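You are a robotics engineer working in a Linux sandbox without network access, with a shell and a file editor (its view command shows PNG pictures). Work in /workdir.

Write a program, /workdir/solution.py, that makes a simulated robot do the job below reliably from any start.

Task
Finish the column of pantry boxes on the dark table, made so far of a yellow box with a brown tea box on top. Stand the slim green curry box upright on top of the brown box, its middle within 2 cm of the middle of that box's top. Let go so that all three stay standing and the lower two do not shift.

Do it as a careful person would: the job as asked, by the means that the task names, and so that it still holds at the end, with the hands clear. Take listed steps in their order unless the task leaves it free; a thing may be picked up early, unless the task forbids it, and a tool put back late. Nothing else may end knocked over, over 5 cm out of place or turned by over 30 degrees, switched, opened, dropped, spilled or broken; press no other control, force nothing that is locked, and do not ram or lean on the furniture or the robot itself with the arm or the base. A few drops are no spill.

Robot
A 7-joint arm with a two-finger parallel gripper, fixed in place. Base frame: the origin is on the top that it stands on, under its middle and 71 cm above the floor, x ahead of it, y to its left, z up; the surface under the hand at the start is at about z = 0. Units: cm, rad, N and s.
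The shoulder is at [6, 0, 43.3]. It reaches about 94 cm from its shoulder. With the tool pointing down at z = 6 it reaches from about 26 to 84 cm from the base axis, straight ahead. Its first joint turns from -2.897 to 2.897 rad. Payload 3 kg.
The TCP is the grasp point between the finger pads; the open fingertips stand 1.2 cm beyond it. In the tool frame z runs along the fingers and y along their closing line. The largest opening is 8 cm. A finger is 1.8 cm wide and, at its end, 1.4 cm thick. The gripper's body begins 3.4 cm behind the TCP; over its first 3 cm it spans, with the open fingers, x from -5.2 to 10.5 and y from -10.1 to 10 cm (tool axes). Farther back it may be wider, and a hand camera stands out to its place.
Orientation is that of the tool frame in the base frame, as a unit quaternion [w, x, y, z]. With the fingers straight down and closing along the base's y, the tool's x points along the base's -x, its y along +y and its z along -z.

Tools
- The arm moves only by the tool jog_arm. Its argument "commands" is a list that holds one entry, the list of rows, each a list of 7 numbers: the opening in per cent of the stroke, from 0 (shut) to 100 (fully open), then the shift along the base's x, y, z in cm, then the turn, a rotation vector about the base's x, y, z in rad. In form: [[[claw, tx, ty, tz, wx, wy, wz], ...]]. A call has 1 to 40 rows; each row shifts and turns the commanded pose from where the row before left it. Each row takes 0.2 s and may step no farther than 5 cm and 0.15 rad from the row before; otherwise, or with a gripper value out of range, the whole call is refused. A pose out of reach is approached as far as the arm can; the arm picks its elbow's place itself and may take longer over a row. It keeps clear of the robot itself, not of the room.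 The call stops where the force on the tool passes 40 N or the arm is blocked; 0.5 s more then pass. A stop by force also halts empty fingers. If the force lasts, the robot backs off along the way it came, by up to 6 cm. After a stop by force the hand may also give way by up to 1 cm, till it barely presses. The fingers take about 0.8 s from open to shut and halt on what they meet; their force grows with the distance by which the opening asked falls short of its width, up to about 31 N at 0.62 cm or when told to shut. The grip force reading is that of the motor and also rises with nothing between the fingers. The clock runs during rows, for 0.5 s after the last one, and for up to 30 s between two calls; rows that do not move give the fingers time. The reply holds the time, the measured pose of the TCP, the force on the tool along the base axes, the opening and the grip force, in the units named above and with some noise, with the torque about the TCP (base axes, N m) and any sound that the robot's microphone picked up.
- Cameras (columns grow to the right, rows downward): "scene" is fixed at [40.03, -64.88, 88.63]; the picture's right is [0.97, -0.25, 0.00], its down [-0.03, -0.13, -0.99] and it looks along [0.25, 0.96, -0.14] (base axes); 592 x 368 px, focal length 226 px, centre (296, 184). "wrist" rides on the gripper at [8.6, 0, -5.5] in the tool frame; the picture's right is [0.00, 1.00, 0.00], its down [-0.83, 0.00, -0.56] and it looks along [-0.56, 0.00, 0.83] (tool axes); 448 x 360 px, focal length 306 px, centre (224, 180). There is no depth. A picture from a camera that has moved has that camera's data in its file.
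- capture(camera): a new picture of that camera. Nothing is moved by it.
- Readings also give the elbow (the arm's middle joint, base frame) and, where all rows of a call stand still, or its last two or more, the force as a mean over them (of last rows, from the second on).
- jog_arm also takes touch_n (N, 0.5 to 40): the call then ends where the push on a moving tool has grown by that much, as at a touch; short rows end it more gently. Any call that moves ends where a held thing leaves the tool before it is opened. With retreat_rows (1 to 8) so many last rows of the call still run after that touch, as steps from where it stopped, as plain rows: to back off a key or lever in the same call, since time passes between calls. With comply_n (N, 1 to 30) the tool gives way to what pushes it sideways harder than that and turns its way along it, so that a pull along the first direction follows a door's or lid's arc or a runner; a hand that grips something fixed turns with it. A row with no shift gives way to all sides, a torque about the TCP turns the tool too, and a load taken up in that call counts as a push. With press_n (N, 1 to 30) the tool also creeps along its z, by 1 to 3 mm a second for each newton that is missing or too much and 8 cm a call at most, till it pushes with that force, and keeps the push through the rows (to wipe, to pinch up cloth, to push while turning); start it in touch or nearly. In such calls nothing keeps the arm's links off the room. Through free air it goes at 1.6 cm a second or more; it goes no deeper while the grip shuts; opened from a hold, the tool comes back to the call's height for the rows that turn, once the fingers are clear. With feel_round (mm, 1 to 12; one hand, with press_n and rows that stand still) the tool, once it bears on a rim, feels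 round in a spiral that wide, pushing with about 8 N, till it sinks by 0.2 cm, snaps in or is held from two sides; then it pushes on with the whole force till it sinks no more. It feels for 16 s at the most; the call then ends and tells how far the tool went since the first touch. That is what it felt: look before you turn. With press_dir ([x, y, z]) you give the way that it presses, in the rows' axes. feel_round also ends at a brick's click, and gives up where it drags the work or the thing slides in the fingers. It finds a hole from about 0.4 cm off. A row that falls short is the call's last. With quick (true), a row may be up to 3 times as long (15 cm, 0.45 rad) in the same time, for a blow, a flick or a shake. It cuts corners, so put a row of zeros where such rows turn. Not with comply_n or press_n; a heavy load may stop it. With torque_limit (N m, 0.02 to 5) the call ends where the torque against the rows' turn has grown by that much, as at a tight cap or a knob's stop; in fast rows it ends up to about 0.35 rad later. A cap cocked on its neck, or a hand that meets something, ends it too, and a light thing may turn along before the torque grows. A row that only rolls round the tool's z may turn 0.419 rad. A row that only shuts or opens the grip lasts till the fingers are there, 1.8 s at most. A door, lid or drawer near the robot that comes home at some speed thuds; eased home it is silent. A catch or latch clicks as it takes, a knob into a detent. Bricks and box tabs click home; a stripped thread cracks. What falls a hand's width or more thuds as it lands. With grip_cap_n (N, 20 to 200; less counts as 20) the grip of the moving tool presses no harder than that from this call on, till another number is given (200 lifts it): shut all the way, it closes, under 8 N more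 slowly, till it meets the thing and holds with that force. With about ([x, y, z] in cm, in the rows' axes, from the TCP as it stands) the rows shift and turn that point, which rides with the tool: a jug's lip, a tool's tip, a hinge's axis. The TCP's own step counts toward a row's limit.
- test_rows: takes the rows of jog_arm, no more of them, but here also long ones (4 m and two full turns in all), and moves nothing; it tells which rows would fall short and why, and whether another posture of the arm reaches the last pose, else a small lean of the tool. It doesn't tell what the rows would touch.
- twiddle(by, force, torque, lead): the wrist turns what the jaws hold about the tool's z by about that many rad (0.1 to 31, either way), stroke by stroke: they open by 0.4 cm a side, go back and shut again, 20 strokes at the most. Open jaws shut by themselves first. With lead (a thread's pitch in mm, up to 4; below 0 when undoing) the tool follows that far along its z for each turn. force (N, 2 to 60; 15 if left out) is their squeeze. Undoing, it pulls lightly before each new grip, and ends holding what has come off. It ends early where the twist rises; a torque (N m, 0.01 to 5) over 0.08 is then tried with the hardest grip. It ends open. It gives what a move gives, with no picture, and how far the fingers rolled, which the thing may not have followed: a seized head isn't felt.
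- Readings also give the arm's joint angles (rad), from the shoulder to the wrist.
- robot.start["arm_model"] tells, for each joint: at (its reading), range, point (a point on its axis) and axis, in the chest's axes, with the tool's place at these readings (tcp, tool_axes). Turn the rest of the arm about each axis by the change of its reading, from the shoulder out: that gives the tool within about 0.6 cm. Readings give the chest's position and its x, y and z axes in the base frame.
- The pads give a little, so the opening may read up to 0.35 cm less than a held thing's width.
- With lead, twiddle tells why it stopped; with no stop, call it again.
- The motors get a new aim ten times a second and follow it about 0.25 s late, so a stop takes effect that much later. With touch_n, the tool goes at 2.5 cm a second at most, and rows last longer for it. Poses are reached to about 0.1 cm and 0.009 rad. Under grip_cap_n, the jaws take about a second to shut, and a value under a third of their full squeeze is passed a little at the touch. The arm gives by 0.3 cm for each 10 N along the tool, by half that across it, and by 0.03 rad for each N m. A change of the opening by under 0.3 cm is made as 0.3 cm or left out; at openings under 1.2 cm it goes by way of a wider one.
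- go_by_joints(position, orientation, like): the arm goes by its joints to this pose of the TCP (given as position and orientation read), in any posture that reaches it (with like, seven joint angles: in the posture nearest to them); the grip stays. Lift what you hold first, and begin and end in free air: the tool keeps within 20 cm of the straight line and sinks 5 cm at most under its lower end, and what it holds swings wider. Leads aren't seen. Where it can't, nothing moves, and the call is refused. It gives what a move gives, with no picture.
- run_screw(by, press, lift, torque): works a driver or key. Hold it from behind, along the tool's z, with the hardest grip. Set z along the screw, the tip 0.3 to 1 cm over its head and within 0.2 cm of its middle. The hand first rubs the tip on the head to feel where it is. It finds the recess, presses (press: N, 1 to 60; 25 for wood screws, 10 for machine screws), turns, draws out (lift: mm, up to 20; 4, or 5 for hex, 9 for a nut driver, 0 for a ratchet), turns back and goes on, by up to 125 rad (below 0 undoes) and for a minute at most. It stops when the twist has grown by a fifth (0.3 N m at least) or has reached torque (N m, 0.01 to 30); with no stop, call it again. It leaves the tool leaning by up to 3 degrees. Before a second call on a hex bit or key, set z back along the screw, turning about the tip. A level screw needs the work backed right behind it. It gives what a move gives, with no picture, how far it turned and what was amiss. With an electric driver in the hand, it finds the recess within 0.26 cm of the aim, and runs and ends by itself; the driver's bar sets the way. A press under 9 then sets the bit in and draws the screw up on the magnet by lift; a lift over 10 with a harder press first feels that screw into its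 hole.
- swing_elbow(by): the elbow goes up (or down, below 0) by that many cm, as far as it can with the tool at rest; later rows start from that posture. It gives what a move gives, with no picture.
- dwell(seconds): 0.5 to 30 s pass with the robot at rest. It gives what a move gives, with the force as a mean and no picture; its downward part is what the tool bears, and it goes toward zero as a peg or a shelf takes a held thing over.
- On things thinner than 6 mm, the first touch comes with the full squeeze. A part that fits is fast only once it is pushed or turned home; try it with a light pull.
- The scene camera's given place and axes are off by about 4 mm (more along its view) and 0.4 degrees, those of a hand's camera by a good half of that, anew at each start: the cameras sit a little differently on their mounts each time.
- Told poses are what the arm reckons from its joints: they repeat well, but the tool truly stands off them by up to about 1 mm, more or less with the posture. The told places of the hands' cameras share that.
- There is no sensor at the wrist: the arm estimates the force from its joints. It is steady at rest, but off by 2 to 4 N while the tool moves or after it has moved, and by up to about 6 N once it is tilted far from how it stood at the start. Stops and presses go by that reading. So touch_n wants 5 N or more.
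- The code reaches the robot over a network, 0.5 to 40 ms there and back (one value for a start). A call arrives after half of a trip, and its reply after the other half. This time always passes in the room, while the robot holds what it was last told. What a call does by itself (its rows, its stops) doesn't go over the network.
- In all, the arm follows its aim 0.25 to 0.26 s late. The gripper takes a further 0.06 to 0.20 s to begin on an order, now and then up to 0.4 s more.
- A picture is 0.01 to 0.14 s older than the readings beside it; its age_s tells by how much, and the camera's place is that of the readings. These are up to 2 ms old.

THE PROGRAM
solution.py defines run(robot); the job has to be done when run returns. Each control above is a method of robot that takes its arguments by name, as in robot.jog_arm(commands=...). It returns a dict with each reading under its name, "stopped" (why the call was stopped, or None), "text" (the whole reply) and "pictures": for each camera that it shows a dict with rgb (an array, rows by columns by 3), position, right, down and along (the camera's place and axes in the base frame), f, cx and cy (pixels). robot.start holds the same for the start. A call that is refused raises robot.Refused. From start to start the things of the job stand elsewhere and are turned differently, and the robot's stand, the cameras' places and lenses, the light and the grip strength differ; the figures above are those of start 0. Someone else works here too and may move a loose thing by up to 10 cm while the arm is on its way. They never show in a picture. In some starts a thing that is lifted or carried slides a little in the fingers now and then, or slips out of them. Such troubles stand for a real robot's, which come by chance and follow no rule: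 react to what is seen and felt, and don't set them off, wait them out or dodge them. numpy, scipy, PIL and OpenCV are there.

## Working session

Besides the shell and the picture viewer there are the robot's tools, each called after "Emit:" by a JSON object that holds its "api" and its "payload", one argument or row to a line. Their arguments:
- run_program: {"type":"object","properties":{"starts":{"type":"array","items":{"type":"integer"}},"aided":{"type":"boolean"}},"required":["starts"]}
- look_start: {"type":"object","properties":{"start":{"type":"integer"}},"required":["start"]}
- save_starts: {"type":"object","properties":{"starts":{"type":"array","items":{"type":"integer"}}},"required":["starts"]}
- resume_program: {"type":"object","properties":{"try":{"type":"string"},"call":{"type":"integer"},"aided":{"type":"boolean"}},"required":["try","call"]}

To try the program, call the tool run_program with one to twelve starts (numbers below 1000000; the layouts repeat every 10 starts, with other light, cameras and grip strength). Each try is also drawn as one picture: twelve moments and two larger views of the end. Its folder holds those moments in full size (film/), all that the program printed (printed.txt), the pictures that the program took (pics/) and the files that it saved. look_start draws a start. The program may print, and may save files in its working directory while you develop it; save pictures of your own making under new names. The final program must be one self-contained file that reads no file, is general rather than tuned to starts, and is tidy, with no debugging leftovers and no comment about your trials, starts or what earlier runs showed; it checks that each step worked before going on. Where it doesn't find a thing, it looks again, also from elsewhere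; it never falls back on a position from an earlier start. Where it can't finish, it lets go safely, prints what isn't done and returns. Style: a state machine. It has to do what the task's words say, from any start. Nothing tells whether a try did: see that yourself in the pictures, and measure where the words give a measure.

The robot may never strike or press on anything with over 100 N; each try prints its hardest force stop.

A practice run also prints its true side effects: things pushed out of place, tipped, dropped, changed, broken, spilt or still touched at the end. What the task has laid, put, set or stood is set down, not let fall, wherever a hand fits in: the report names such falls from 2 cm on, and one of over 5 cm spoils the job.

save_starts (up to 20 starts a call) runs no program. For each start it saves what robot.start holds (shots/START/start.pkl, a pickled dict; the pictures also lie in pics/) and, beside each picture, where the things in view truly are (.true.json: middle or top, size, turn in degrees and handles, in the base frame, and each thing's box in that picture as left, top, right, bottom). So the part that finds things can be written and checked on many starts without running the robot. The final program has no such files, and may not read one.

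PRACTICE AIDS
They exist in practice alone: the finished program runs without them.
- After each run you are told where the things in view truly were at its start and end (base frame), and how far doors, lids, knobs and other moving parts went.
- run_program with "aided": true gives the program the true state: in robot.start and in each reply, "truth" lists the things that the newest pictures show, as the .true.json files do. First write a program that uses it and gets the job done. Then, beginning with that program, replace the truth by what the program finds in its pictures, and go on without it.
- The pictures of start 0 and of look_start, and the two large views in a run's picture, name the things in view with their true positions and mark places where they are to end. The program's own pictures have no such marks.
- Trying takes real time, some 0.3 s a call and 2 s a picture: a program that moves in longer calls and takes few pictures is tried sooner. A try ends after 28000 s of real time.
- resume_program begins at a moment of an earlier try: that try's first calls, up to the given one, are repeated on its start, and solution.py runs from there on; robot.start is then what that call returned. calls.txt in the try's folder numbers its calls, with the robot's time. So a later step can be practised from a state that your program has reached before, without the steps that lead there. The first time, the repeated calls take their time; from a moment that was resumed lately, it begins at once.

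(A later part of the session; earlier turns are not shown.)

```bash
cd /workdir && cat src/b_vision.py
```

```text
# ---------------------------------------------------------------- pictures and box models

def ramp(x, zero, one):
    return np.clip((x - zero) / (one - zero), 0, 1)


def bilinear(table, layer, u, v):
    u, v = np.clip(u, 0, table.shape[2] - 1.001), np.clip(v, 0, table.shape[1] - 1.001)
    i, j = v.astype(int), u.astype(int)
    a, b, flat, row = v - i, u - j, table.ravel(), table.shape[2]
    k = (layer * table.shape[1] + i) * row + j
    return (1 - a) * ((1 - b) * flat[k] + b * flat[k + 1]) + a * ((1 - b) * flat[k + row] + b * flat[k + row + 1])


class Carton:
    """What a box looks like: six faces of one colour, with pale patches printed on them.

    A patch is (axis of its face, side, its span along the next axis, its span along the one after),
    in halves of the box's size. Its glossy faces may mirror the colour of a neighbour.
    """

    def __init__(self, size, colour, mirrored, prints):
        self.size, self.colour, self.mirrored = size, colour, mirrored
        faces = [(axis, side, (-1, 1), (-1, 1)) for axis in range(3) for side in (-1, 1)]
        self.quads = np.array([self.quad(*patch) for patch in faces + prints])
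        self.printed = np.arange(len(self.quads)) >= len(faces)
        # For each side of a patch, the face beyond it; -1 where it runs within a face.
        middles = (self.quads + np.roll(self.quads, -1, 1)) / size
        self.beyond = np.array([[next((k for k, (axis, side, *_) in enumerate(faces)
                                       if axis != patch[0] and np.isclose(middle[axis], side)), -1) for middle in sides]
                                for patch, sides in zip(faces + prints, middles)])

    def quad(self, axis, side, first, second):
        corners = np.zeros((4, 3))
        corners[:, axis] = side
        corners[:, (axis + 1) % 3] = np.array(first)[[0, 1, 1, 0]]
        corners[:, (axis + 2) % 3] = np.array(second)[[0, 0, 1, 1]]
        return corners[::-side] * self.size / 2


BANDS_AND_LABELS = [(0, -1, (-1, 1), (0.85, 1)), (0, 1, (-1, 1), (0.85, 1)), (2, 1, (0.85, 1), (-1, 1)),
                    (1, -1, (-0.25, 0.88), (-0.87, 0.87)), (1, -1, (-0.85, -0.4), (-0.5, 0.5))]
CURRY_BOX = Carton(CURRY, "green", None,
                   BANDS_AND_LABELS + [(1, 1, (-0.06, 0.41), (-0.72, 0.72)), (1, 1, (-0.68, -0.25), (-0.93, 0.93))])
TEA_BOX = Carton(TEA, "brown", "yellow", BANDS_AND_LABELS + [(1, 1, (-0.08, 1), (-1, 1))])
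BARLEY_BOX = Carton(BARLEY, "yellow", "brown", [])


class View:
    """One picture: its camera, how green, brown, yellow or pale each pixel is, its edges and the bare table."""

    def __init__(self, picture, hand=()):
        self.pose = Pose(picture["position"], np.transpose([picture[k] for k in ("right", "down", "along")]))
        self.f, self.centre = picture["f"], np.array([picture["cx"], picture["cy"]])
        rgb = cv2.GaussianBlur(np.float32(picture["rgb"]) / 255, (0, 0), 0.7)
        hue, sat, val = cv2.split(cv2.cvtColor(rgb, cv2.COLOR_RGB2HSV))
        lit = ramp(val, 0.04, 0.08)
        self.colour = {"green": ramp(hue, 58, 70) * ramp(hue, 125, 108) * ramp(sat, 0.16, 0.34) * lit,
                       "brown": ramp(hue, 6, 12) * ramp(hue, 37, 32) * ramp(sat, 0.38, 0.52) * lit,
                       "yellow": ramp(hue, 34, 39) * ramp(hue, 62, 55) * ramp(sat, 0.36, 0.48) * lit}
        self.pale = ramp(val, 0.25, 0.45) * ramp(sat, 0.52, 0.4)
        self.hand = self.cover(hand)
        gx, gy = (cv2.Sobel(np.log(rgb + 0.1), cv2.CV_32F, *order) / 8 for order in ((1, 0), (0, 1)))
        self.edges = np.pad([(gx * gx).mean(2), (gx * gy).mean(2), (gy * gy).mean(2)], ((0, 0), (1, 1), (1, 1)))
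        dark_and_plain = (val < 0.45) & (sat * val < 0.12) & ((gx * gx + gy * gy).mean(2) < 0.06 ** 2)
        self.bare = (cv2.erode(np.uint8(dark_and_plain), np.ones((3, 3))) > 0) & ~self.hand

    def project(self, points):
        local = self.pose.to_local(points)
        return self.centre + self.f * local[..., :2] / np.maximum(local[..., 2:], 0.5)

    def cover(self, boxes):
        """The pixels that these boxes may hide."""
        mask = np.zeros(self.pale.shape, np.uint8)
        for box in boxes:
            points = box.skin(2.0)
            points = points[self.pose.to_local(points)[:, 2] > 1]
            if len(points) > 2:
                cv2.fillConvexPoly(mask, cv2.convexHull(self.project(points).astype(np.int32)), 1)
        return cv2.dilate(mask, np.ones((7, 7))) > 0

    def shows_near(self, colour, points):
        """Which of the points have some of that colour within a few cm of them in the picture."""
        sums, (u, v) = cv2.integral(self.colour[colour])[None], self.project(points).T
        r = 4 * self.f / np.maximum(self.pose.to_local(points)[:, 2], 5)
        return sum(a * b * bilinear(sums, 0, u + a * r, v + b * r) for a in (-1, 1) for b in (-1, 1)) > 0.15 * r * r


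class Clutter:
    """Tells where other things may be: wherever no view looks through to the bare table or to these boxes."""

    def __init__(self, views, boxes=()):
        self.views = [(view, np.pad(view.bare | view.cover(boxes), 1)) for view in views]

    def hides(self, points):
        hidden = np.ones(len(points), bool)
        for view, free in self.views:
            u, v = np.clip(view.project(points) + 1, 0, np.array(free.shape[::-1]) - 1).astype(int).T
            hidden &= ~free[v, u]
        return hidden

    def risk(self, points):
        """A measure of how likely the points are to meet something; low ones count most."""
        height = points[:, 2] - TABLE
        return self.hides(points) @ (np.exp(-height / 2.5) + 0.03 * ramp(height, 32, 20))


class Match:
    """Scores poses of one carton in one view, by the colours inside its faces and the edges around them."""

    def __init__(self, view, carton, occluders=()):
        self.view, self.carton = view, carton
        colour, pale = view.colour[carton.colour], view.pale
        plain = colour + (1 - colour) * (np.maximum(0.8 * pale, view.colour.get(carton.mirrored, 0)) - 1)
        printed = (1 - colour) * (0.8 * pale - 0.4) - 0.8 * colour
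        clear = ~(view.cover(occluders) | view.hand) | (colour > 0.5)
        layers = np.array([plain, printed - plain, np.ones_like(plain)]) * clear
        self.sums = np.array([cv2.integral(layer, sdepth=cv2.CV_64F) for layer in layers])

    def outlines(self, p, R):
        """The patches that face the camera: pose index, whether printed, corners and sides in pixels,
        and how surely each side shows as an edge."""
        points = np.einsum("hij,qcj->hqci", R, self.carton.quads, optimize=True) + p[:, None, None]
        ahead = ((points - self.view.pose.p) @ self.view.pose.R[:, 2]).min((1, 2)) > 0.5
        quads = self.view.project(points)
        sides = np.roll(quads, -1, 2) - quads
        area = ahead[:, None] * (quads[..., 0] * sides[..., 1] - quads[..., 1] * sides[..., 0]).sum(2) / 2
        which, patch = np.nonzero(area > 0)
        printed, beyond = self.carton.printed[patch], self.carton.beyond[patch]
        # The sides of a patch that is seen nearly edge on fall together, and must not count twice.
        broad = ramp(area / (np.abs(sides).max((2, 3)) + 1e-6), 0, 5)
        weights = np.where(printed[:, None], 0.7 * (beyond < 0), 1 - 0.75 * broad[which[:, None], beyond])
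        return which, printed, quads[which, patch], sides[which, patch], weights * broad[which, patch, None]

    def inside(self, layer, corners, sides, steps):
        """Sum of a layer within each outline, from its summed-area table."""
        t = np.linspace(0, 1, steps + 1)
        u, v = corners[..., :1] + sides[..., :1] * (t[1:] + t[:-1]) / 2, corners[..., 1:] + sides[..., 1:] * t
        layer = np.reshape(layer, (-1, 1, 1)).astype(int)
        return (bilinear(self.sums, layer, u, v[..., 1:]) - bilinear(self.sums, layer, u, v[..., :-1])).sum((1, 2))

    def along(self, corners, sides, steps, contrast=0.04):
        """How many pixels of each side lie on an edge of about that contrast or more, which runs its way."""
        t = (np.arange(steps) + 0.5) / steps
        du, dv = sides[..., :1], sides[..., 1:]
        xx, xy, yy = (bilinear(self.view.edges, k, corners[..., :1] + du * t + 0.5, corners[..., 1:] + dv * t + 0.5)
                      for k in range(3))
        length = np.hypot(du, dv) + 1e-6
        across = np.sqrt(np.maximum(xx * dv * dv - 2 * xy * du * dv + yy * du * du, 0)) / length
        return (across / (across + contrast) * length).mean(2)

    def score(self, p, R, edge_weight=0):
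        steps = 12 if edge_weight else 5
        which, printed, corners, sides, weights = self.outlines(p, R)
        total = self.inside(printed, corners, sides, steps)
        if edge_weight:
            total += edge_weight * (weights * self.along(corners, sides, steps)).sum(1)
        return np.bincount(which, total, len(p))

    def sharpness(self, p, R):
        """How exactly the outlines lie on edges; unlike the score, it gains nothing by nearness to the camera."""
        which, _, corners, sides, weights = self.outlines(p, R)
        total = np.bincount(which, (weights * self.along(corners, sides, 16, 0.3)).sum(1), len(p))
        return total * self.view.pose.to_local(p)[:, 2]

    def support(self, pose):
        """How well colours and edges bear the pose out (1 at best), and the share of the box that is in view."""
        _, printed, corners, sides, weights = self.outlines(pose.p[None], pose.R[None])
        seen = self.inside(2, corners, sides, 12)
        area = (corners[..., 0] * sides[..., 1] - corners[..., 1] * sides[..., 0]).sum(1) / 2
        colours = self.inside(printed, corners, sides, 12).sum() / max(seen @ np.where(printed, -0.6, 1), 1)
        edges = (weights * self.along(corners, sides, 24)).sum() / max((weights * np.linalg.norm(sides, axis=2)).sum(), 1)
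        return colours, edges, seen[~printed].sum() / max(area[~printed].sum(), 1)


# ---------------------------------------------------------------- finding the boxes

Sighting = namedtuple("Sighting", "pose colours edges in_view")

PLACES = np.array([(x, y) for x in range(-100, 101, 2) for y in range(-100, 101, 2) if 20 < np.hypot(x, y) < 105], float)
HALF_TURNS = [np.diag(signs) for signs in ((1, 1, 1), (-1, -1, 1), (1, -1, -1), (-1, 1, -1))]
UPRIGHT, ON_EDGE, FLAT = np.eye(3), turn(Y * np.pi / 2), turn(X * np.pi / 2)


def climb(score, start, spread, rounds=6, count=120):
    """Maximise a score by sampling ever more closely around the best tries."""
    random = np.random.default_rng(0)
    best, mean, cov = np.array(start, float), np.array(start, float), np.diag(np.square(spread))
    for _ in range(rounds):
        tries = np.vstack([best, random.multivariate_normal(mean, cov, count)])
        elite = tries[np.argsort(-score(tries))[:count // 8]]
        cov = 0.25 * cov + 0.75 * (elite - mean).T @ (elite - mean) / len(elite)
        best, mean = elite[0], elite.mean(0)
    return best


def score_of(score, pose, edge_weight=0):
    return score(pose.p[None], pose.R[None], edge_weight)[0]


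def slide_to_fit(score, pose, spread, edge_weight=0, count=120):
    """The best pose that a shift on the level and a turn about the vertical make of this one."""
    def poses(x):
        return pose.p + level(x), turn(x[:, 2:] * Z) @ pose.R
    p, R = poses(climb(lambda x: score(*poses(x), edge_weight), np.zeros(3), spread * np.array([1, 1, 0.2]), 6, count)[None])
    return Pose(p[0], R[0])


def scan(score, view, colour, z, rest, flips, places=PLACES):
    """Rough poses of a box that rests that way with its middle at height z, one for each way round."""
    places = np.c_[places, np.full(len(places), z)]
    places = places[view.shows_near(colour, places)]
    if not len(places):
        return []
    turns = turn(np.outer(np.arange(6) * np.pi / 6, Z)) @ rest
    p, R = np.repeat(places, len(turns), 0), np.tile(turns, (len(places), 1, 1))
    best = [np.argmax(score(p, R @ flip)) for flip in flips]
    return [slide_to_fit(score, Pose(p[k], R[k] @ flip), 1.0) for k, flip in zip(best, flips)]


def column_of(tea):
    """The tea box at that pose and the barley box under it."""
    return [Box(tea, TEA), Box(tea.shifted(-Z * (TEA[2] + BARLEY[2]) / 2), BARLEY)]


def find_column(view, known=None, occluders=(), places=PLACES):
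    """The best sighting of a brown box on a yellow one, or None. Its pose is the brown box's."""
    tea, barley = Match(view, TEA_BOX, occluders), Match(view, BARLEY_BOX, occluders)

    def score(p, R, edge_weight=0):
        upper, lower = tea.score(p, R, edge_weight), barley.score(p - Z * (TEA[2] + BARLEY[2]) / 2, R, edge_weight)
        return upper + lower + 2 * np.minimum(np.minimum(upper, lower), 0)

    poses = scan(score, view, "brown", COLUMN_TOP - TEA[2] / 2, UPRIGHT, HALF_TURNS[:2], places) + [known] * bool(known)
    if not poses:
        return None
    pose = max((slide_to_fit(score, pose, 0.5, 12, 200) for pose in poses), key=lambda pose: score_of(score, pose, 12))
    pose = max((slide_to_fit(tea.score, Pose(pose.p, pose.R @ flip), 0.4, 8) for flip in HALF_TURNS[:2]),
               key=lambda pose: score_of(tea.score, pose, 1))
    return Sighting(pose, *tea.support(pose))


def follow_curry(view, tea, known):
    """A sighting of the curry box at or near the pose in which it was last seen."""
    match = Match(view, CURRY_BOX, column_of(tea) if tea else ())
    pose = slide_to_fit(match.score, slide_to_fit(match.score, known, 0.7), 0.3, 4)
    return Sighting(pose, *match.support(pose))


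def find_curry(view, tea=None, known=None):
    """The best sighting of the curry box, standing or lying on the table or on the column, or None."""
    sighting = known and follow_curry(view, tea, known)
    if sighting and sighting.colours > 0.7 and apart(sighting.pose, known) < 1:
        return sighting
    match = Match(view, CURRY_BOX, column_of(tea) if tea else ())
    poses = []
    for rest, flips in ((UPRIGHT, HALF_TURNS[:2]), (ON_EDGE, HALF_TURNS), (FLAT, HALF_TURNS)):
        rise = np.abs(rest[2]) @ CURRY / 2
        poses += scan(match.score, view, "green", TABLE + rise, rest, flips)
        if tea:
            on_top = tea.p[:2] + np.array(list(itertools.product((-2, 0, 2), repeat=2)))
            poses += [pose for pose in scan(match.score, view, "green", COLUMN_TOP + rise, rest, flips, on_top)
                      if np.linalg.norm(level(pose.p - tea.p)) < 5]
    if not poses:
        return None
    pose = slide_to_fit(match.score, max(poses, key=lambda pose: score_of(match.score, pose)), 0.3, 4)
    return Sighting(pose, *match.support(pose))


def find_fallen(views, tea, rough, before):
    """The pose of the fallen curry box from several views. It may rest aslant, if something is there to prop it.

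    Besides its place and turn, the fit allows for a shift that is common to all the pictures.
    """
    matches = [Match(view, CURRY_BOX, column_of(tea)) for view in views]

    def fit(measure, pose, spread, tilt):
        def poses(x):
            R = turn(x[:, 2:5]) @ pose.R
            return np.c_[pose.p[:2] + x[:, :2], TABLE + np.abs(R[:, 2]) @ CURRY / 2], R

        def score(x):
            p, R = poses(x)
            return sum(measure(match, p + x[:, 5:] @ match.view.pose.R.T, R) for match in matches)

        x = climb(score, np.zeros(8), (spread, spread, tilt, tilt, spread / 8, 0.2, 0.2, 0.3), 12, 240)[None]
        p, R = poses(x)
        return score(x)[0], Pose(p[0], R[0])

    _, pose = max((fit(Match.score, Pose(rough.p, rough.R @ flip), 1.5, 0.2) for flip in HALF_TURNS), key=lambda found: found[0])
    level_score, level_pose = fit(Match.sharpness, at_rest(pose), 0.3, 0.0)
    footprint = Box(level_pose, CURRY - 1).skin(0.5) * (1, 1, 0) + TABLE * Z
    by_column = clearance(Box(pose, CURRY).skin(), [Pose()], column_of(tea)) < 1
    if not by_column and before.hides(footprint).mean() < 0.06 and apart(pose, level_pose) < 3:
        return level_pose
    score, pose = max((fit(Match.sharpness, pose.toward(level_pose, share), 0.2, 0.05) for share in (0, 0.5, 1)),
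                      key=lambda found: found[0])
    return pose if score > 1.05 * level_score and apart(pose, at_rest(pose)) > 1.1 else level_pose


def find_held(view, tool, hold):
    """A sighting of the curry box, in the tool frame, after it may have slid or swung between the pads."""
    match = Match(view, CURRY_BOX)

    def poses(x):
        swing = turn(x[:, 3:] * Y)
        return tool.to_base(x[:, :3] + swing @ hold.p), tool.R @ swing @ hold.R

    def fit(swing):
        x = climb(lambda x: match.score(*poses(x)), np.zeros(4), (1.0, 0.3, 1.2, swing), 8, 300)
        x = climb(lambda x: match.score(*poses(x), 4), x, (0.2, 0.1, 0.3, swing / 6), 8, 200)
        p, R = poses(x[None])
        pose = Pose(p[0], R[0])
        return Sighting(tool.inverse() @ pose, *match.support(pose)), score_of(match.score, pose, 4)

    (slid, slid_score), (swung, swung_score) = fit(0.0), fit(0.25)
    return swung if swung_score > slid_score + 0.012 * abs(slid_score) else slid
```

```bash
cd /workdir && sed -n 1,360p src/c_job.py
```

```text
# ---------------------------------------------------------------- grasps and routes

# tip: where the box fills the whole stroke, the fingertip corner that goes in first (tool frame).
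Grasp = namedtuple("Grasp", "on_box opening width tip", defaults=[None])
# start: the posture from which the grasp is approached; rise, end: how high a fallen box is lifted, and the
# posture in which it then hangs over its goal.
Plan = namedtuple("Plan", "grasp goal start rise end", defaults=[None, None])

CARRY_GAP = 4.5
HOVER = 5.5
TRAVEL_Z = 36.0
AIM = 1.2
ENTRY = 1.6     # how deep the fingertips go beside a box that lies flat
ROLL = 0.08     # how much the hand is rolled while the first of them goes in


def by_cost(option):
    return option[0]


def is_upright(pose):
    return pose.R[2, 2] > 0.999


def upright_at(foot, R):
    """The curry box standing on that spot, facing the way R does."""
    return Pose(foot + Z * CURRY[2] / 2, turn(Z * np.arctan2(R[1, 0], R[0, 0])))


def top_of(tea):
    return tea.p + Z * TEA[2] / 2


def way_in(tool):
    """From free air to a grasp: high over it, just short of it, and there."""
    near = tool.backed(HOVER)
    return [near.shifted(4 * Z).raised_to(TRAVEL_Z), near, tool]


def way_down_on(tool):
    """From free air straight down to a touch."""
    return [tool.shifted(8 * Z).raised_to(TRAVEL_Z), tool.shifted(2.5 * Z), tool]


def away_from(tea, pose):
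    away = level(pose.p - tea.p)
    return away / max(np.linalg.norm(away), 5.0)


def upright_grasps(curry, tea):
    """Ways to take the standing box by its broad faces, each with a cost: central, deep and clear ones cost least."""
    column = column_of(tea)
    for heading, lean, along, depth in itertools.product((0, np.pi), np.radians([0, -15, 15, -30, 30, 45, 60, 70, 80]),
                                                         (0, -1, 1, -2, 2, -2.8, 2.8), (2.8, 2.3, 1.8, 1.3)):
        on_box = Pose(R=turn(Z * heading)) @ Pose((along, 0, CURRY[2] / 2 - depth), pointing(0, lean))
        if lean * along < 0 or clearance(HAND, [on_box], [Box(Pose(), CURRY)]) < 0.55:
            continue
        tool = curry @ on_box
        approach = [tool, tool.backed(HOVER / 2), tool.backed(HOVER), tool.backed(HOVER).shifted(6 * Z)]
        lifted = [tool.shifted(rise * (Z + 0.15 * away_from(tea, curry))) for rise in (4, 9)]
        hand_room = clearance(HAND, approach + lifted, column)
        # The box tops mirror the lamps unless the camera looks back along the base's x.
        glare = max(0, (tool.R @ CAMERA_ALONG)[0] + 0.3)
        for opening in (8.0, 6.0, 4.6):
            room = min(hand_room, clearance(finger_points(opening), approach, column))
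            cost = (2.5 * max(0, 2.0 - room) + 8 * max(0, 1.2 - room) + 2.5 * abs(lean) + 0.7 * abs(along)
                    - 1.2 * depth - 0.4 * opening + glare)
            if room > 0.4:
                yield cost, Grasp(on_box, opening, CURRY[1])


def edging_axes(curry, grasp):
    """The way up from the flat box, and the way across it from the leading fingertip."""
    return curry.R @ resting_axes(curry)[0].R[:, 2], -np.sign(grasp.tip[1]) * curry.R @ grasp.on_box.R[:, 1]


def edging(curry, grasp, outside, depth, roll):
    """The tool pose with the leading fingertip that far outside the flat box and below its top, the other raised."""
    tool, (up, inward) = curry @ grasp.on_box, edging_axes(curry, grasp)
    rolled = tool.turned(roll * np.cross(inward, up), tool.to_base(grasp.tip))
    return rolled.shifted((ENTRY - depth) * up - outside * inward)


def pushed(curry, point, shift):
    """Where the lying box goes when this point of it is moved over the table: off its middle, it turns too."""
    lever = level(point - curry.p)
    spin = np.cross(lever, shift)[2] / (lever @ lever + (CURRY[0] ** 2 + CURRY[2] ** 2) / 4.5)
    return curry.turned(spin * Z, point).shifted(shift)


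def shoved(curry, grasp, by):
    """Where the flat box goes when the leading fingertip pushes it that far."""
    return pushed(curry, (curry @ grasp.on_box).to_base(grasp.tip), by * edging_axes(curry, grasp)[1])


def way_down(curry, grasp):
    """From free air to a grasp of the fallen box, by way of the outermost poses of edging in."""
    high, near, tool = way_in(curry @ grasp.on_box)
    if grasp.tip is None:
        return [high, near, tool]
    return [high, near, edging(curry, grasp, 0.8, 0.6, ROLL), shoved(curry, grasp, 1.0) @ grasp.on_box]


def fallen_grasps(curry):
    """Ways to take the fallen box from above, with the box in front of the camera."""
    axes, (length, width, height) = resting_axes(curry)
    for heading, lean, along in itertools.product((0, np.pi), np.radians([-45, -30, -15, 0, 15, 30, 45, 60, 75]),
                                                  np.array([-1, -0.5, 0, 0.5, 1]) * (length / 2 - 1.2)):
        R = turn(Z * heading) @ pointing(0, lean)
        if width < STROKE - 1:
            grasps = [Grasp(axes @ Pose((along, 0, height / 2 - depth), R), opening, width)
                      for depth in (2.8, 1.8) for opening in (8.0, 5.5)]
        else:
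            corner = np.array([-0.9 * np.sign(lean), 0, 1.2])
            on_box = axes @ Pose((along, 0, height / 2 - ENTRY) - R @ corner, R)
            grasps = [Grasp(on_box, STROKE, width, corner + side * STROKE / 2 * Y) for side in (-1, 1) if lean]
        for grasp in grasps:
            held = Box(grasp.on_box.inverse(), CURRY)
            if ((held.corners() - CAMERA_AT) @ CAMERA_ALONG).min() > 2 and held.distance(HAND).min() > 0.55:
                yield grasp


def can_stand(grasp):
    """Whether a box so held can be stood up. Pads that span its whole width only come off near its top."""
    height, pointing_up = grasp.on_box.p[2], grasp.on_box.R[2, 2]
    return (pointing_up < 0.1 and height > 0) if grasp.tip is None else (pointing_up < 0 and height > 5)


def carry_route(tool, hold, goal, tea):
    """Tool poses that take the held box up and over its goal, by the shortest way that is clear of the column."""
    above, load = (goal @ hold.inverse()).shifted(CARRY_GAP * Z), np.vstack([HAND, Box(hold, CURRY).skin(2.0)])
    start = tool.shifted(1.5 * away_from(tea, tool))
    for up, over in ((0.2, 0.5), (0.2, 0.3), (0.4, 0.3), (0.4, 0.1), (0.7, 0.1), (1.0, 0.0)):
        route = [start.shifted(up * (above.p[2] - tool.p[2]) * Z), start.toward(above, over).raised_to(above.p[2]), above]
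        if clearance(load, sweep(*route), column_of(tea)) > 2.0:
            break
    return route


def beside_column(above, origin, tea):
    """A tool pose level with the one above the column, from which the held box does not hide the column's top."""
    side = above.R[:, 1] * np.copysign(9.0, (origin.p - above.p) @ above.R[:, 1])
    for back in range(0, 12, 2):
        beside = above.shifted(side - back * unit(level(above.R[:, 0])))
        ray = beside.to_local(top_of(tea)) - CAMERA_AT
        if np.arctan2(-ray[0], ray[2]) < CAMERA_LEAN + 0.15:
            break
    return beside


# ---------------------------------------------------------------- planning

def plan_stacking(arm, curry, tea):
    """The best grasp of the standing box with which the arm can take it onto the column, or None."""
    for _, grasp in sorted(upright_grasps(curry, tea), key=lambda option: option[0] + arm.distrust(curry @ option[1].on_box)):
        tool, hold = curry @ grasp.on_box, grasp.on_box.inverse()
        for R in sorted((tea.R @ flip for flip in HALF_TURNS[:2]), key=lambda R: -R[:, 0] @ curry.R[:, 0]):
            goal = upright_at(top_of(tea), R)
            poses = way_in(tool) + carry_route(tool, hold, goal, tea) + [goal @ grasp.on_box]
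            for chain in arm.postures(poses, column_of(tea)):
                return Plan(grasp, goal, chain[0])
    return None


class Righting:
    """Plans how to stand the fallen box on the table, or how to get it to where that can be done."""

    RISES = (DISHES + 3, DISHES + 10, DISHES + 18, COLUMN_TOP + 8)

    def __init__(self, arm, curry, tea, clutter):
        self.arm, self.curry, self.tea, self.clutter, self.column = arm, curry, tea, clutter, column_of(tea)
        self.spots, self.standing_costs = self.free_spots(), {}

    def free_spots(self):
        """A few places with bare table all round, near the column but with room for the hand; with their costs."""
        disc = np.array([(r * np.cos(a), r * np.sin(a), 0) for r in (2, 5, 8, 11) for a in np.arange(0, 6.28, 0.3)])
        places = np.c_[PLACES, np.full(len(PLACES), TABLE)]
        places = places[np.abs(np.linalg.norm(level(places - self.tea.p), axis=1) - 23) < 7]
        costs = np.array([20 * self.clutter.hides(place + disc).mean() + 0.1 * abs(np.linalg.norm(place) - 62)
                          + 0.1 * np.linalg.norm(level(place - self.tea.p)) for place in places])
        spots = []
        for k in np.argsort(costs):
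            if costs[k] < costs.min() + 3 and all(np.linalg.norm(places[k] - spot) > 5 for _, spot in spots):
                spots.append((costs[k] - costs.min(), places[k]))
        return spots[:7]

    def tightness(self, curry, grasp):
        """A cost for how little room there is for the grasp; infinite if there is none."""
        way, hand = way_down(curry, grasp), hand_points(grasp.opening)
        if clearance(hand, way[2:], [layer(0)]) < 0.4 or clearance(hand, way, self.column) < 0.7:
            return np.inf
        room, (axes, size) = clearance(hand, sweep(*way), self.column), resting_axes(curry)
        cost = (2.5 * max(0, 2.0 - room) + 0.3 * max(self.clutter.risk(pose.to_base(hand)) for pose in way[2:])
                + np.arccos(np.clip(-way[1].R[2, 2], -1, 1)) - 0.2 * grasp.opening
                + 0.5 * (axes.inverse() @ grasp.on_box).p[2] - 0.25 * size[2])
        if grasp.tip is not None:
            before, after = (self.room_for(pose) for pose in (curry, shoved(curry, grasp, 1.8)))
            tip = (curry @ grasp.on_box).to_base(grasp.tip)
            cost += 15 * (after < min(0, before)) + max(0, tip[2] - TABLE - size[2] + ENTRY)
        return cost if room > 0.7 else np.inf

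    def room_for(self, curry):
        return clearance(Box(curry, CURRY).skin(), [Pose()], self.column)

    def lifting(self, curry, grasp):
        """Postures in which the grasp is approached and the box is lifted by each of the rises, or None."""
        lifted = [(curry @ grasp.on_box).shifted(rise * Z) for rise in self.RISES]
        chain = next(self.arm.postures(way_down(curry, grasp) + lifted, self.column), None)
        return chain and chain[:1] + chain[-len(lifted):]

    def goals(self, curry, grasp, standing):
        """Poses in which the box can be left, with their costs, cheapest first."""
        rest = at_rest(Pose(R=UPRIGHT if standing else curry.R if abs(curry.R[2, 2]) < 0.7 else ON_EDGE))
        hand, options = hand_points(grasp.opening), []
        for (cost, spot), yaw in itertools.product(self.spots, np.arange(12) * np.pi / 6):
            goal = Pose(level(spot), turn(yaw * Z)) @ rest
            tool = goal @ grasp.on_box
            if clearance(hand, [tool], [layer(0)]) > 0.4 and clearance(hand, way_in(tool), self.column) > 2.5:
                options.append((cost + 0.3 * self.clutter.risk(tool.to_base(hand))
                                + 0.5 * np.linalg.norm(turn_between(curry.R, goal.R)), goal))
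        return sorted(options, key=by_cost)

    def swing(self, grasp, lifted, goal):
        """The lowest clear swing from one of the lifted postures to over the goal: its cost, rise and end."""
        tool, load = goal @ grasp.on_box, np.vstack([HAND, Box(grasp.on_box.inverse(), CURRY).skin(2.0)])
        poses = [tool.shifted(rise * Z) for rise in self.RISES[::-1]] + way_in(tool)[::-1]
        for chain in itertools.islice(self.arm.postures(poses, self.column), 2):
            for rise, start, end in zip(self.RISES, lifted, chain[len(self.RISES) - 1::-1]):
                if self.arm.swing_is_clear(start, end, load, self.column + [layer(DISHES - 2)]):
                    yield 0.12 * rise + 0.4 * np.abs(end - start).max(), rise, end
                    break

    def carrying_plans(self, curry, grasp, standing, bound):
        """Ever cheaper plans under the bound that lift the box and stand or lay it elsewhere, with their costs."""
        chain = self.lifting(curry, grasp)
        for goal_cost, goal in self.goals(curry, grasp, standing) if chain else []:
            if goal_cost + 2.5 > bound:
                break
            if not standing:
                goal_cost += self.standing_cost(goal)
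            for swing_cost, rise, end in self.swing(grasp, chain[1:], goal) if goal_cost + 2 < bound else []:
                if goal_cost + swing_cost < bound:
                    bound = goal_cost + swing_cost
                    yield bound, Plan(grasp, goal, chain[0], rise, end)

    def standing_cost(self, curry):
        """How hard it would be to stand the box from this pose. The fewer grasps serve, the less leeway there is."""
        key = tuple(np.round(np.r_[curry.p, curry.R[:, 2]], 1))
        if key not in self.standing_costs:
            options = [(self.tightness(curry, grasp), grasp) for grasp in fallen_grasps(curry) if can_stand(grasp)]
            options = sorted((option for option in options if option[0] < 12 and self.lifting(curry, option[1])), key=by_cost)
            self.standing_costs[key] = next((0.5 * (cost + rest) + 16 / len(options) - 4 for cost, grasp in options[:3]
                                             for rest, _ in self.carrying_plans(curry, grasp, True, np.inf)), np.inf)
        return self.standing_costs[key]

    def plan(self, lay_cost):
        """The cheapest plan that lifts the box, or None."""
        options = []
        for grasp in fallen_grasps(self.curry):
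            cost = self.tightness(self.curry, grasp) + self.arm.distrust(self.curry @ grasp.on_box)
            if can_stand(grasp):
                options.append((cost + 3 * (1 + grasp.on_box.R[2, 2]), grasp, True))
            if abs(self.curry.R[2, 2]) < 0.7 or self.curry.R[2, 2] < 0:
                options.append((cost + lay_cost + 0.2 * abs(grasp.on_box.p[2]), grasp, False))
        bound, best = 40.0, None
        for grasp_cost, grasp, standing in sorted(options, key=by_cost):
            if grasp_cost + 2.5 > bound:
                break
            for cost, plan in self.carrying_plans(self.curry, grasp, standing, bound - grasp_cost):
                bound, best = grasp_cost + cost, plan
        return best

    def strokes(self):
        """Ways to draw the box toward the free spots by a point on its top, each with a cost."""
        axes, (length, _, height) = resting_axes(self.curry)
        for along, azimuth, reach in itertools.product((-1, 0, 1), np.arange(12) * np.pi / 6, (6, 11)):
            point = (self.curry @ axes).to_base(np.array([along * (length / 2 - 1.8), 0, height / 2]))
            shift, way = reach * turn(azimuth * Z) @ X, [self.curry]
            for k in range(4):
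                way.append(pushed(way[-1], point + k * shift / 4, shift / 4))
            if min(self.room_for(pose) for pose in way[1:]) > min(1.5, self.room_for(self.curry)):
                swept = np.vstack([Box(pose, CURRY + 2).skin() for pose in way[1:]]) * (1, 1, 0) + TABLE * Z
                yield (40 * self.clutter.hides(swept).mean() + 0.5 * max(0, 8 - self.room_for(way[-1]))
                       + min(cost + 0.4 * np.linalg.norm(level(way[-1].p - spot)) for cost, spot in self.spots)), point, shift

    def drag(self):
        """The tool pose on the box's top, the shift and the first posture of the best stroke in reach, or None."""
        hand, box = hand_points(0.0), [Box(self.curry, CURRY)]
        for _, point, shift in sorted(self.strokes(), key=by_cost)[:30]:
            for lean, heading in itertools.product(np.radians([15, 35, 55]), np.arange(12) * np.pi / 6):
                R = pointing(heading, lean)
                tool = Pose(point - R @ (-0.9, 0, 1.2), R)
                way = way_down_on(tool) + [tool.shifted(shift), tool.shifted(shift).raised_to(TRAVEL_Z)]
                if (self.arm.distrust(tool) or clearance(HAND, [tool], box + [layer(0)]) < 1
                        or clearance(hand, sweep(*way), self.column) < 1.2
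                        or max(self.clutter.risk(pose.to_base(hand)) for pose in way) > 25):
                    continue
                for chain in self.arm.postures(way, self.column):
                    return tool, shift, chain[0]
        return None


# ---------------------------------------------------------------- the job

def is_curry(seen, colours=0.5):
    return seen is not None and seen.colours > colours and seen.in_view > 0.2


def is_column(seen):
    return seen is not None and seen.in_view > 0.2 and seen.colours > (0.15 if seen.edges > 0.7 else 0.4)


class Job:
    """The state machine: each state is a method that does one step, checks it and returns the next state."""

    MOST_VISITS = 40

    def __init__(self, robot):
        self.robot, self.arm = robot, Arm(robot)
        self.tea = self.curry = None    # where the two boxes were last seen
        self.views = []                 # the wrist camera's latest pictures
        self.clutter = None             # where other things may be, once the curry box has fallen
        self.plan = None                # how the curry box is taken, and where it goes
        self.hold = None                # its pose in the tool frame, while it is held
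        self.visits = Counter()

    def run(self):
        state = self.survey
        while state:
            self.visits[state.__name__] += 1
            try:
                if self.visits[state.__name__] > self.MOST_VISITS:
                    raise Trouble(f"the step '{state.__name__}' keeps failing")
                state = state()
            except Dropped:
                print("The curry box slipped out of the fingers.")
                state = self.back_off
            except (Trouble, self.robot.Refused) as trouble:
                print(f"Not done: the curry box is not standing on the column, because {trouble}.")
                state = self.let_go()

    # ---- states

    def survey(self):
        """Look over the table till the column and the curry box have both been seen well."""
        spots, self.curry = self.likely_spots(), None
        for attempt in range(16):
            if not spots:
                break
            if not self.look_at(spots.pop(0), 52, np.pi, 0.3, attempt // 2):
                continue
            view = self.view()
            column = find_column(view, self.tea)
            if is_column(column) and column.in_view > 0.8:
                self.tea = column.pose
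            curry = find_curry(view, column.pose if is_column(column) else self.tea)
            if is_curry(curry) and curry.in_view > 0.8:
                self.curry = curry.pose
```

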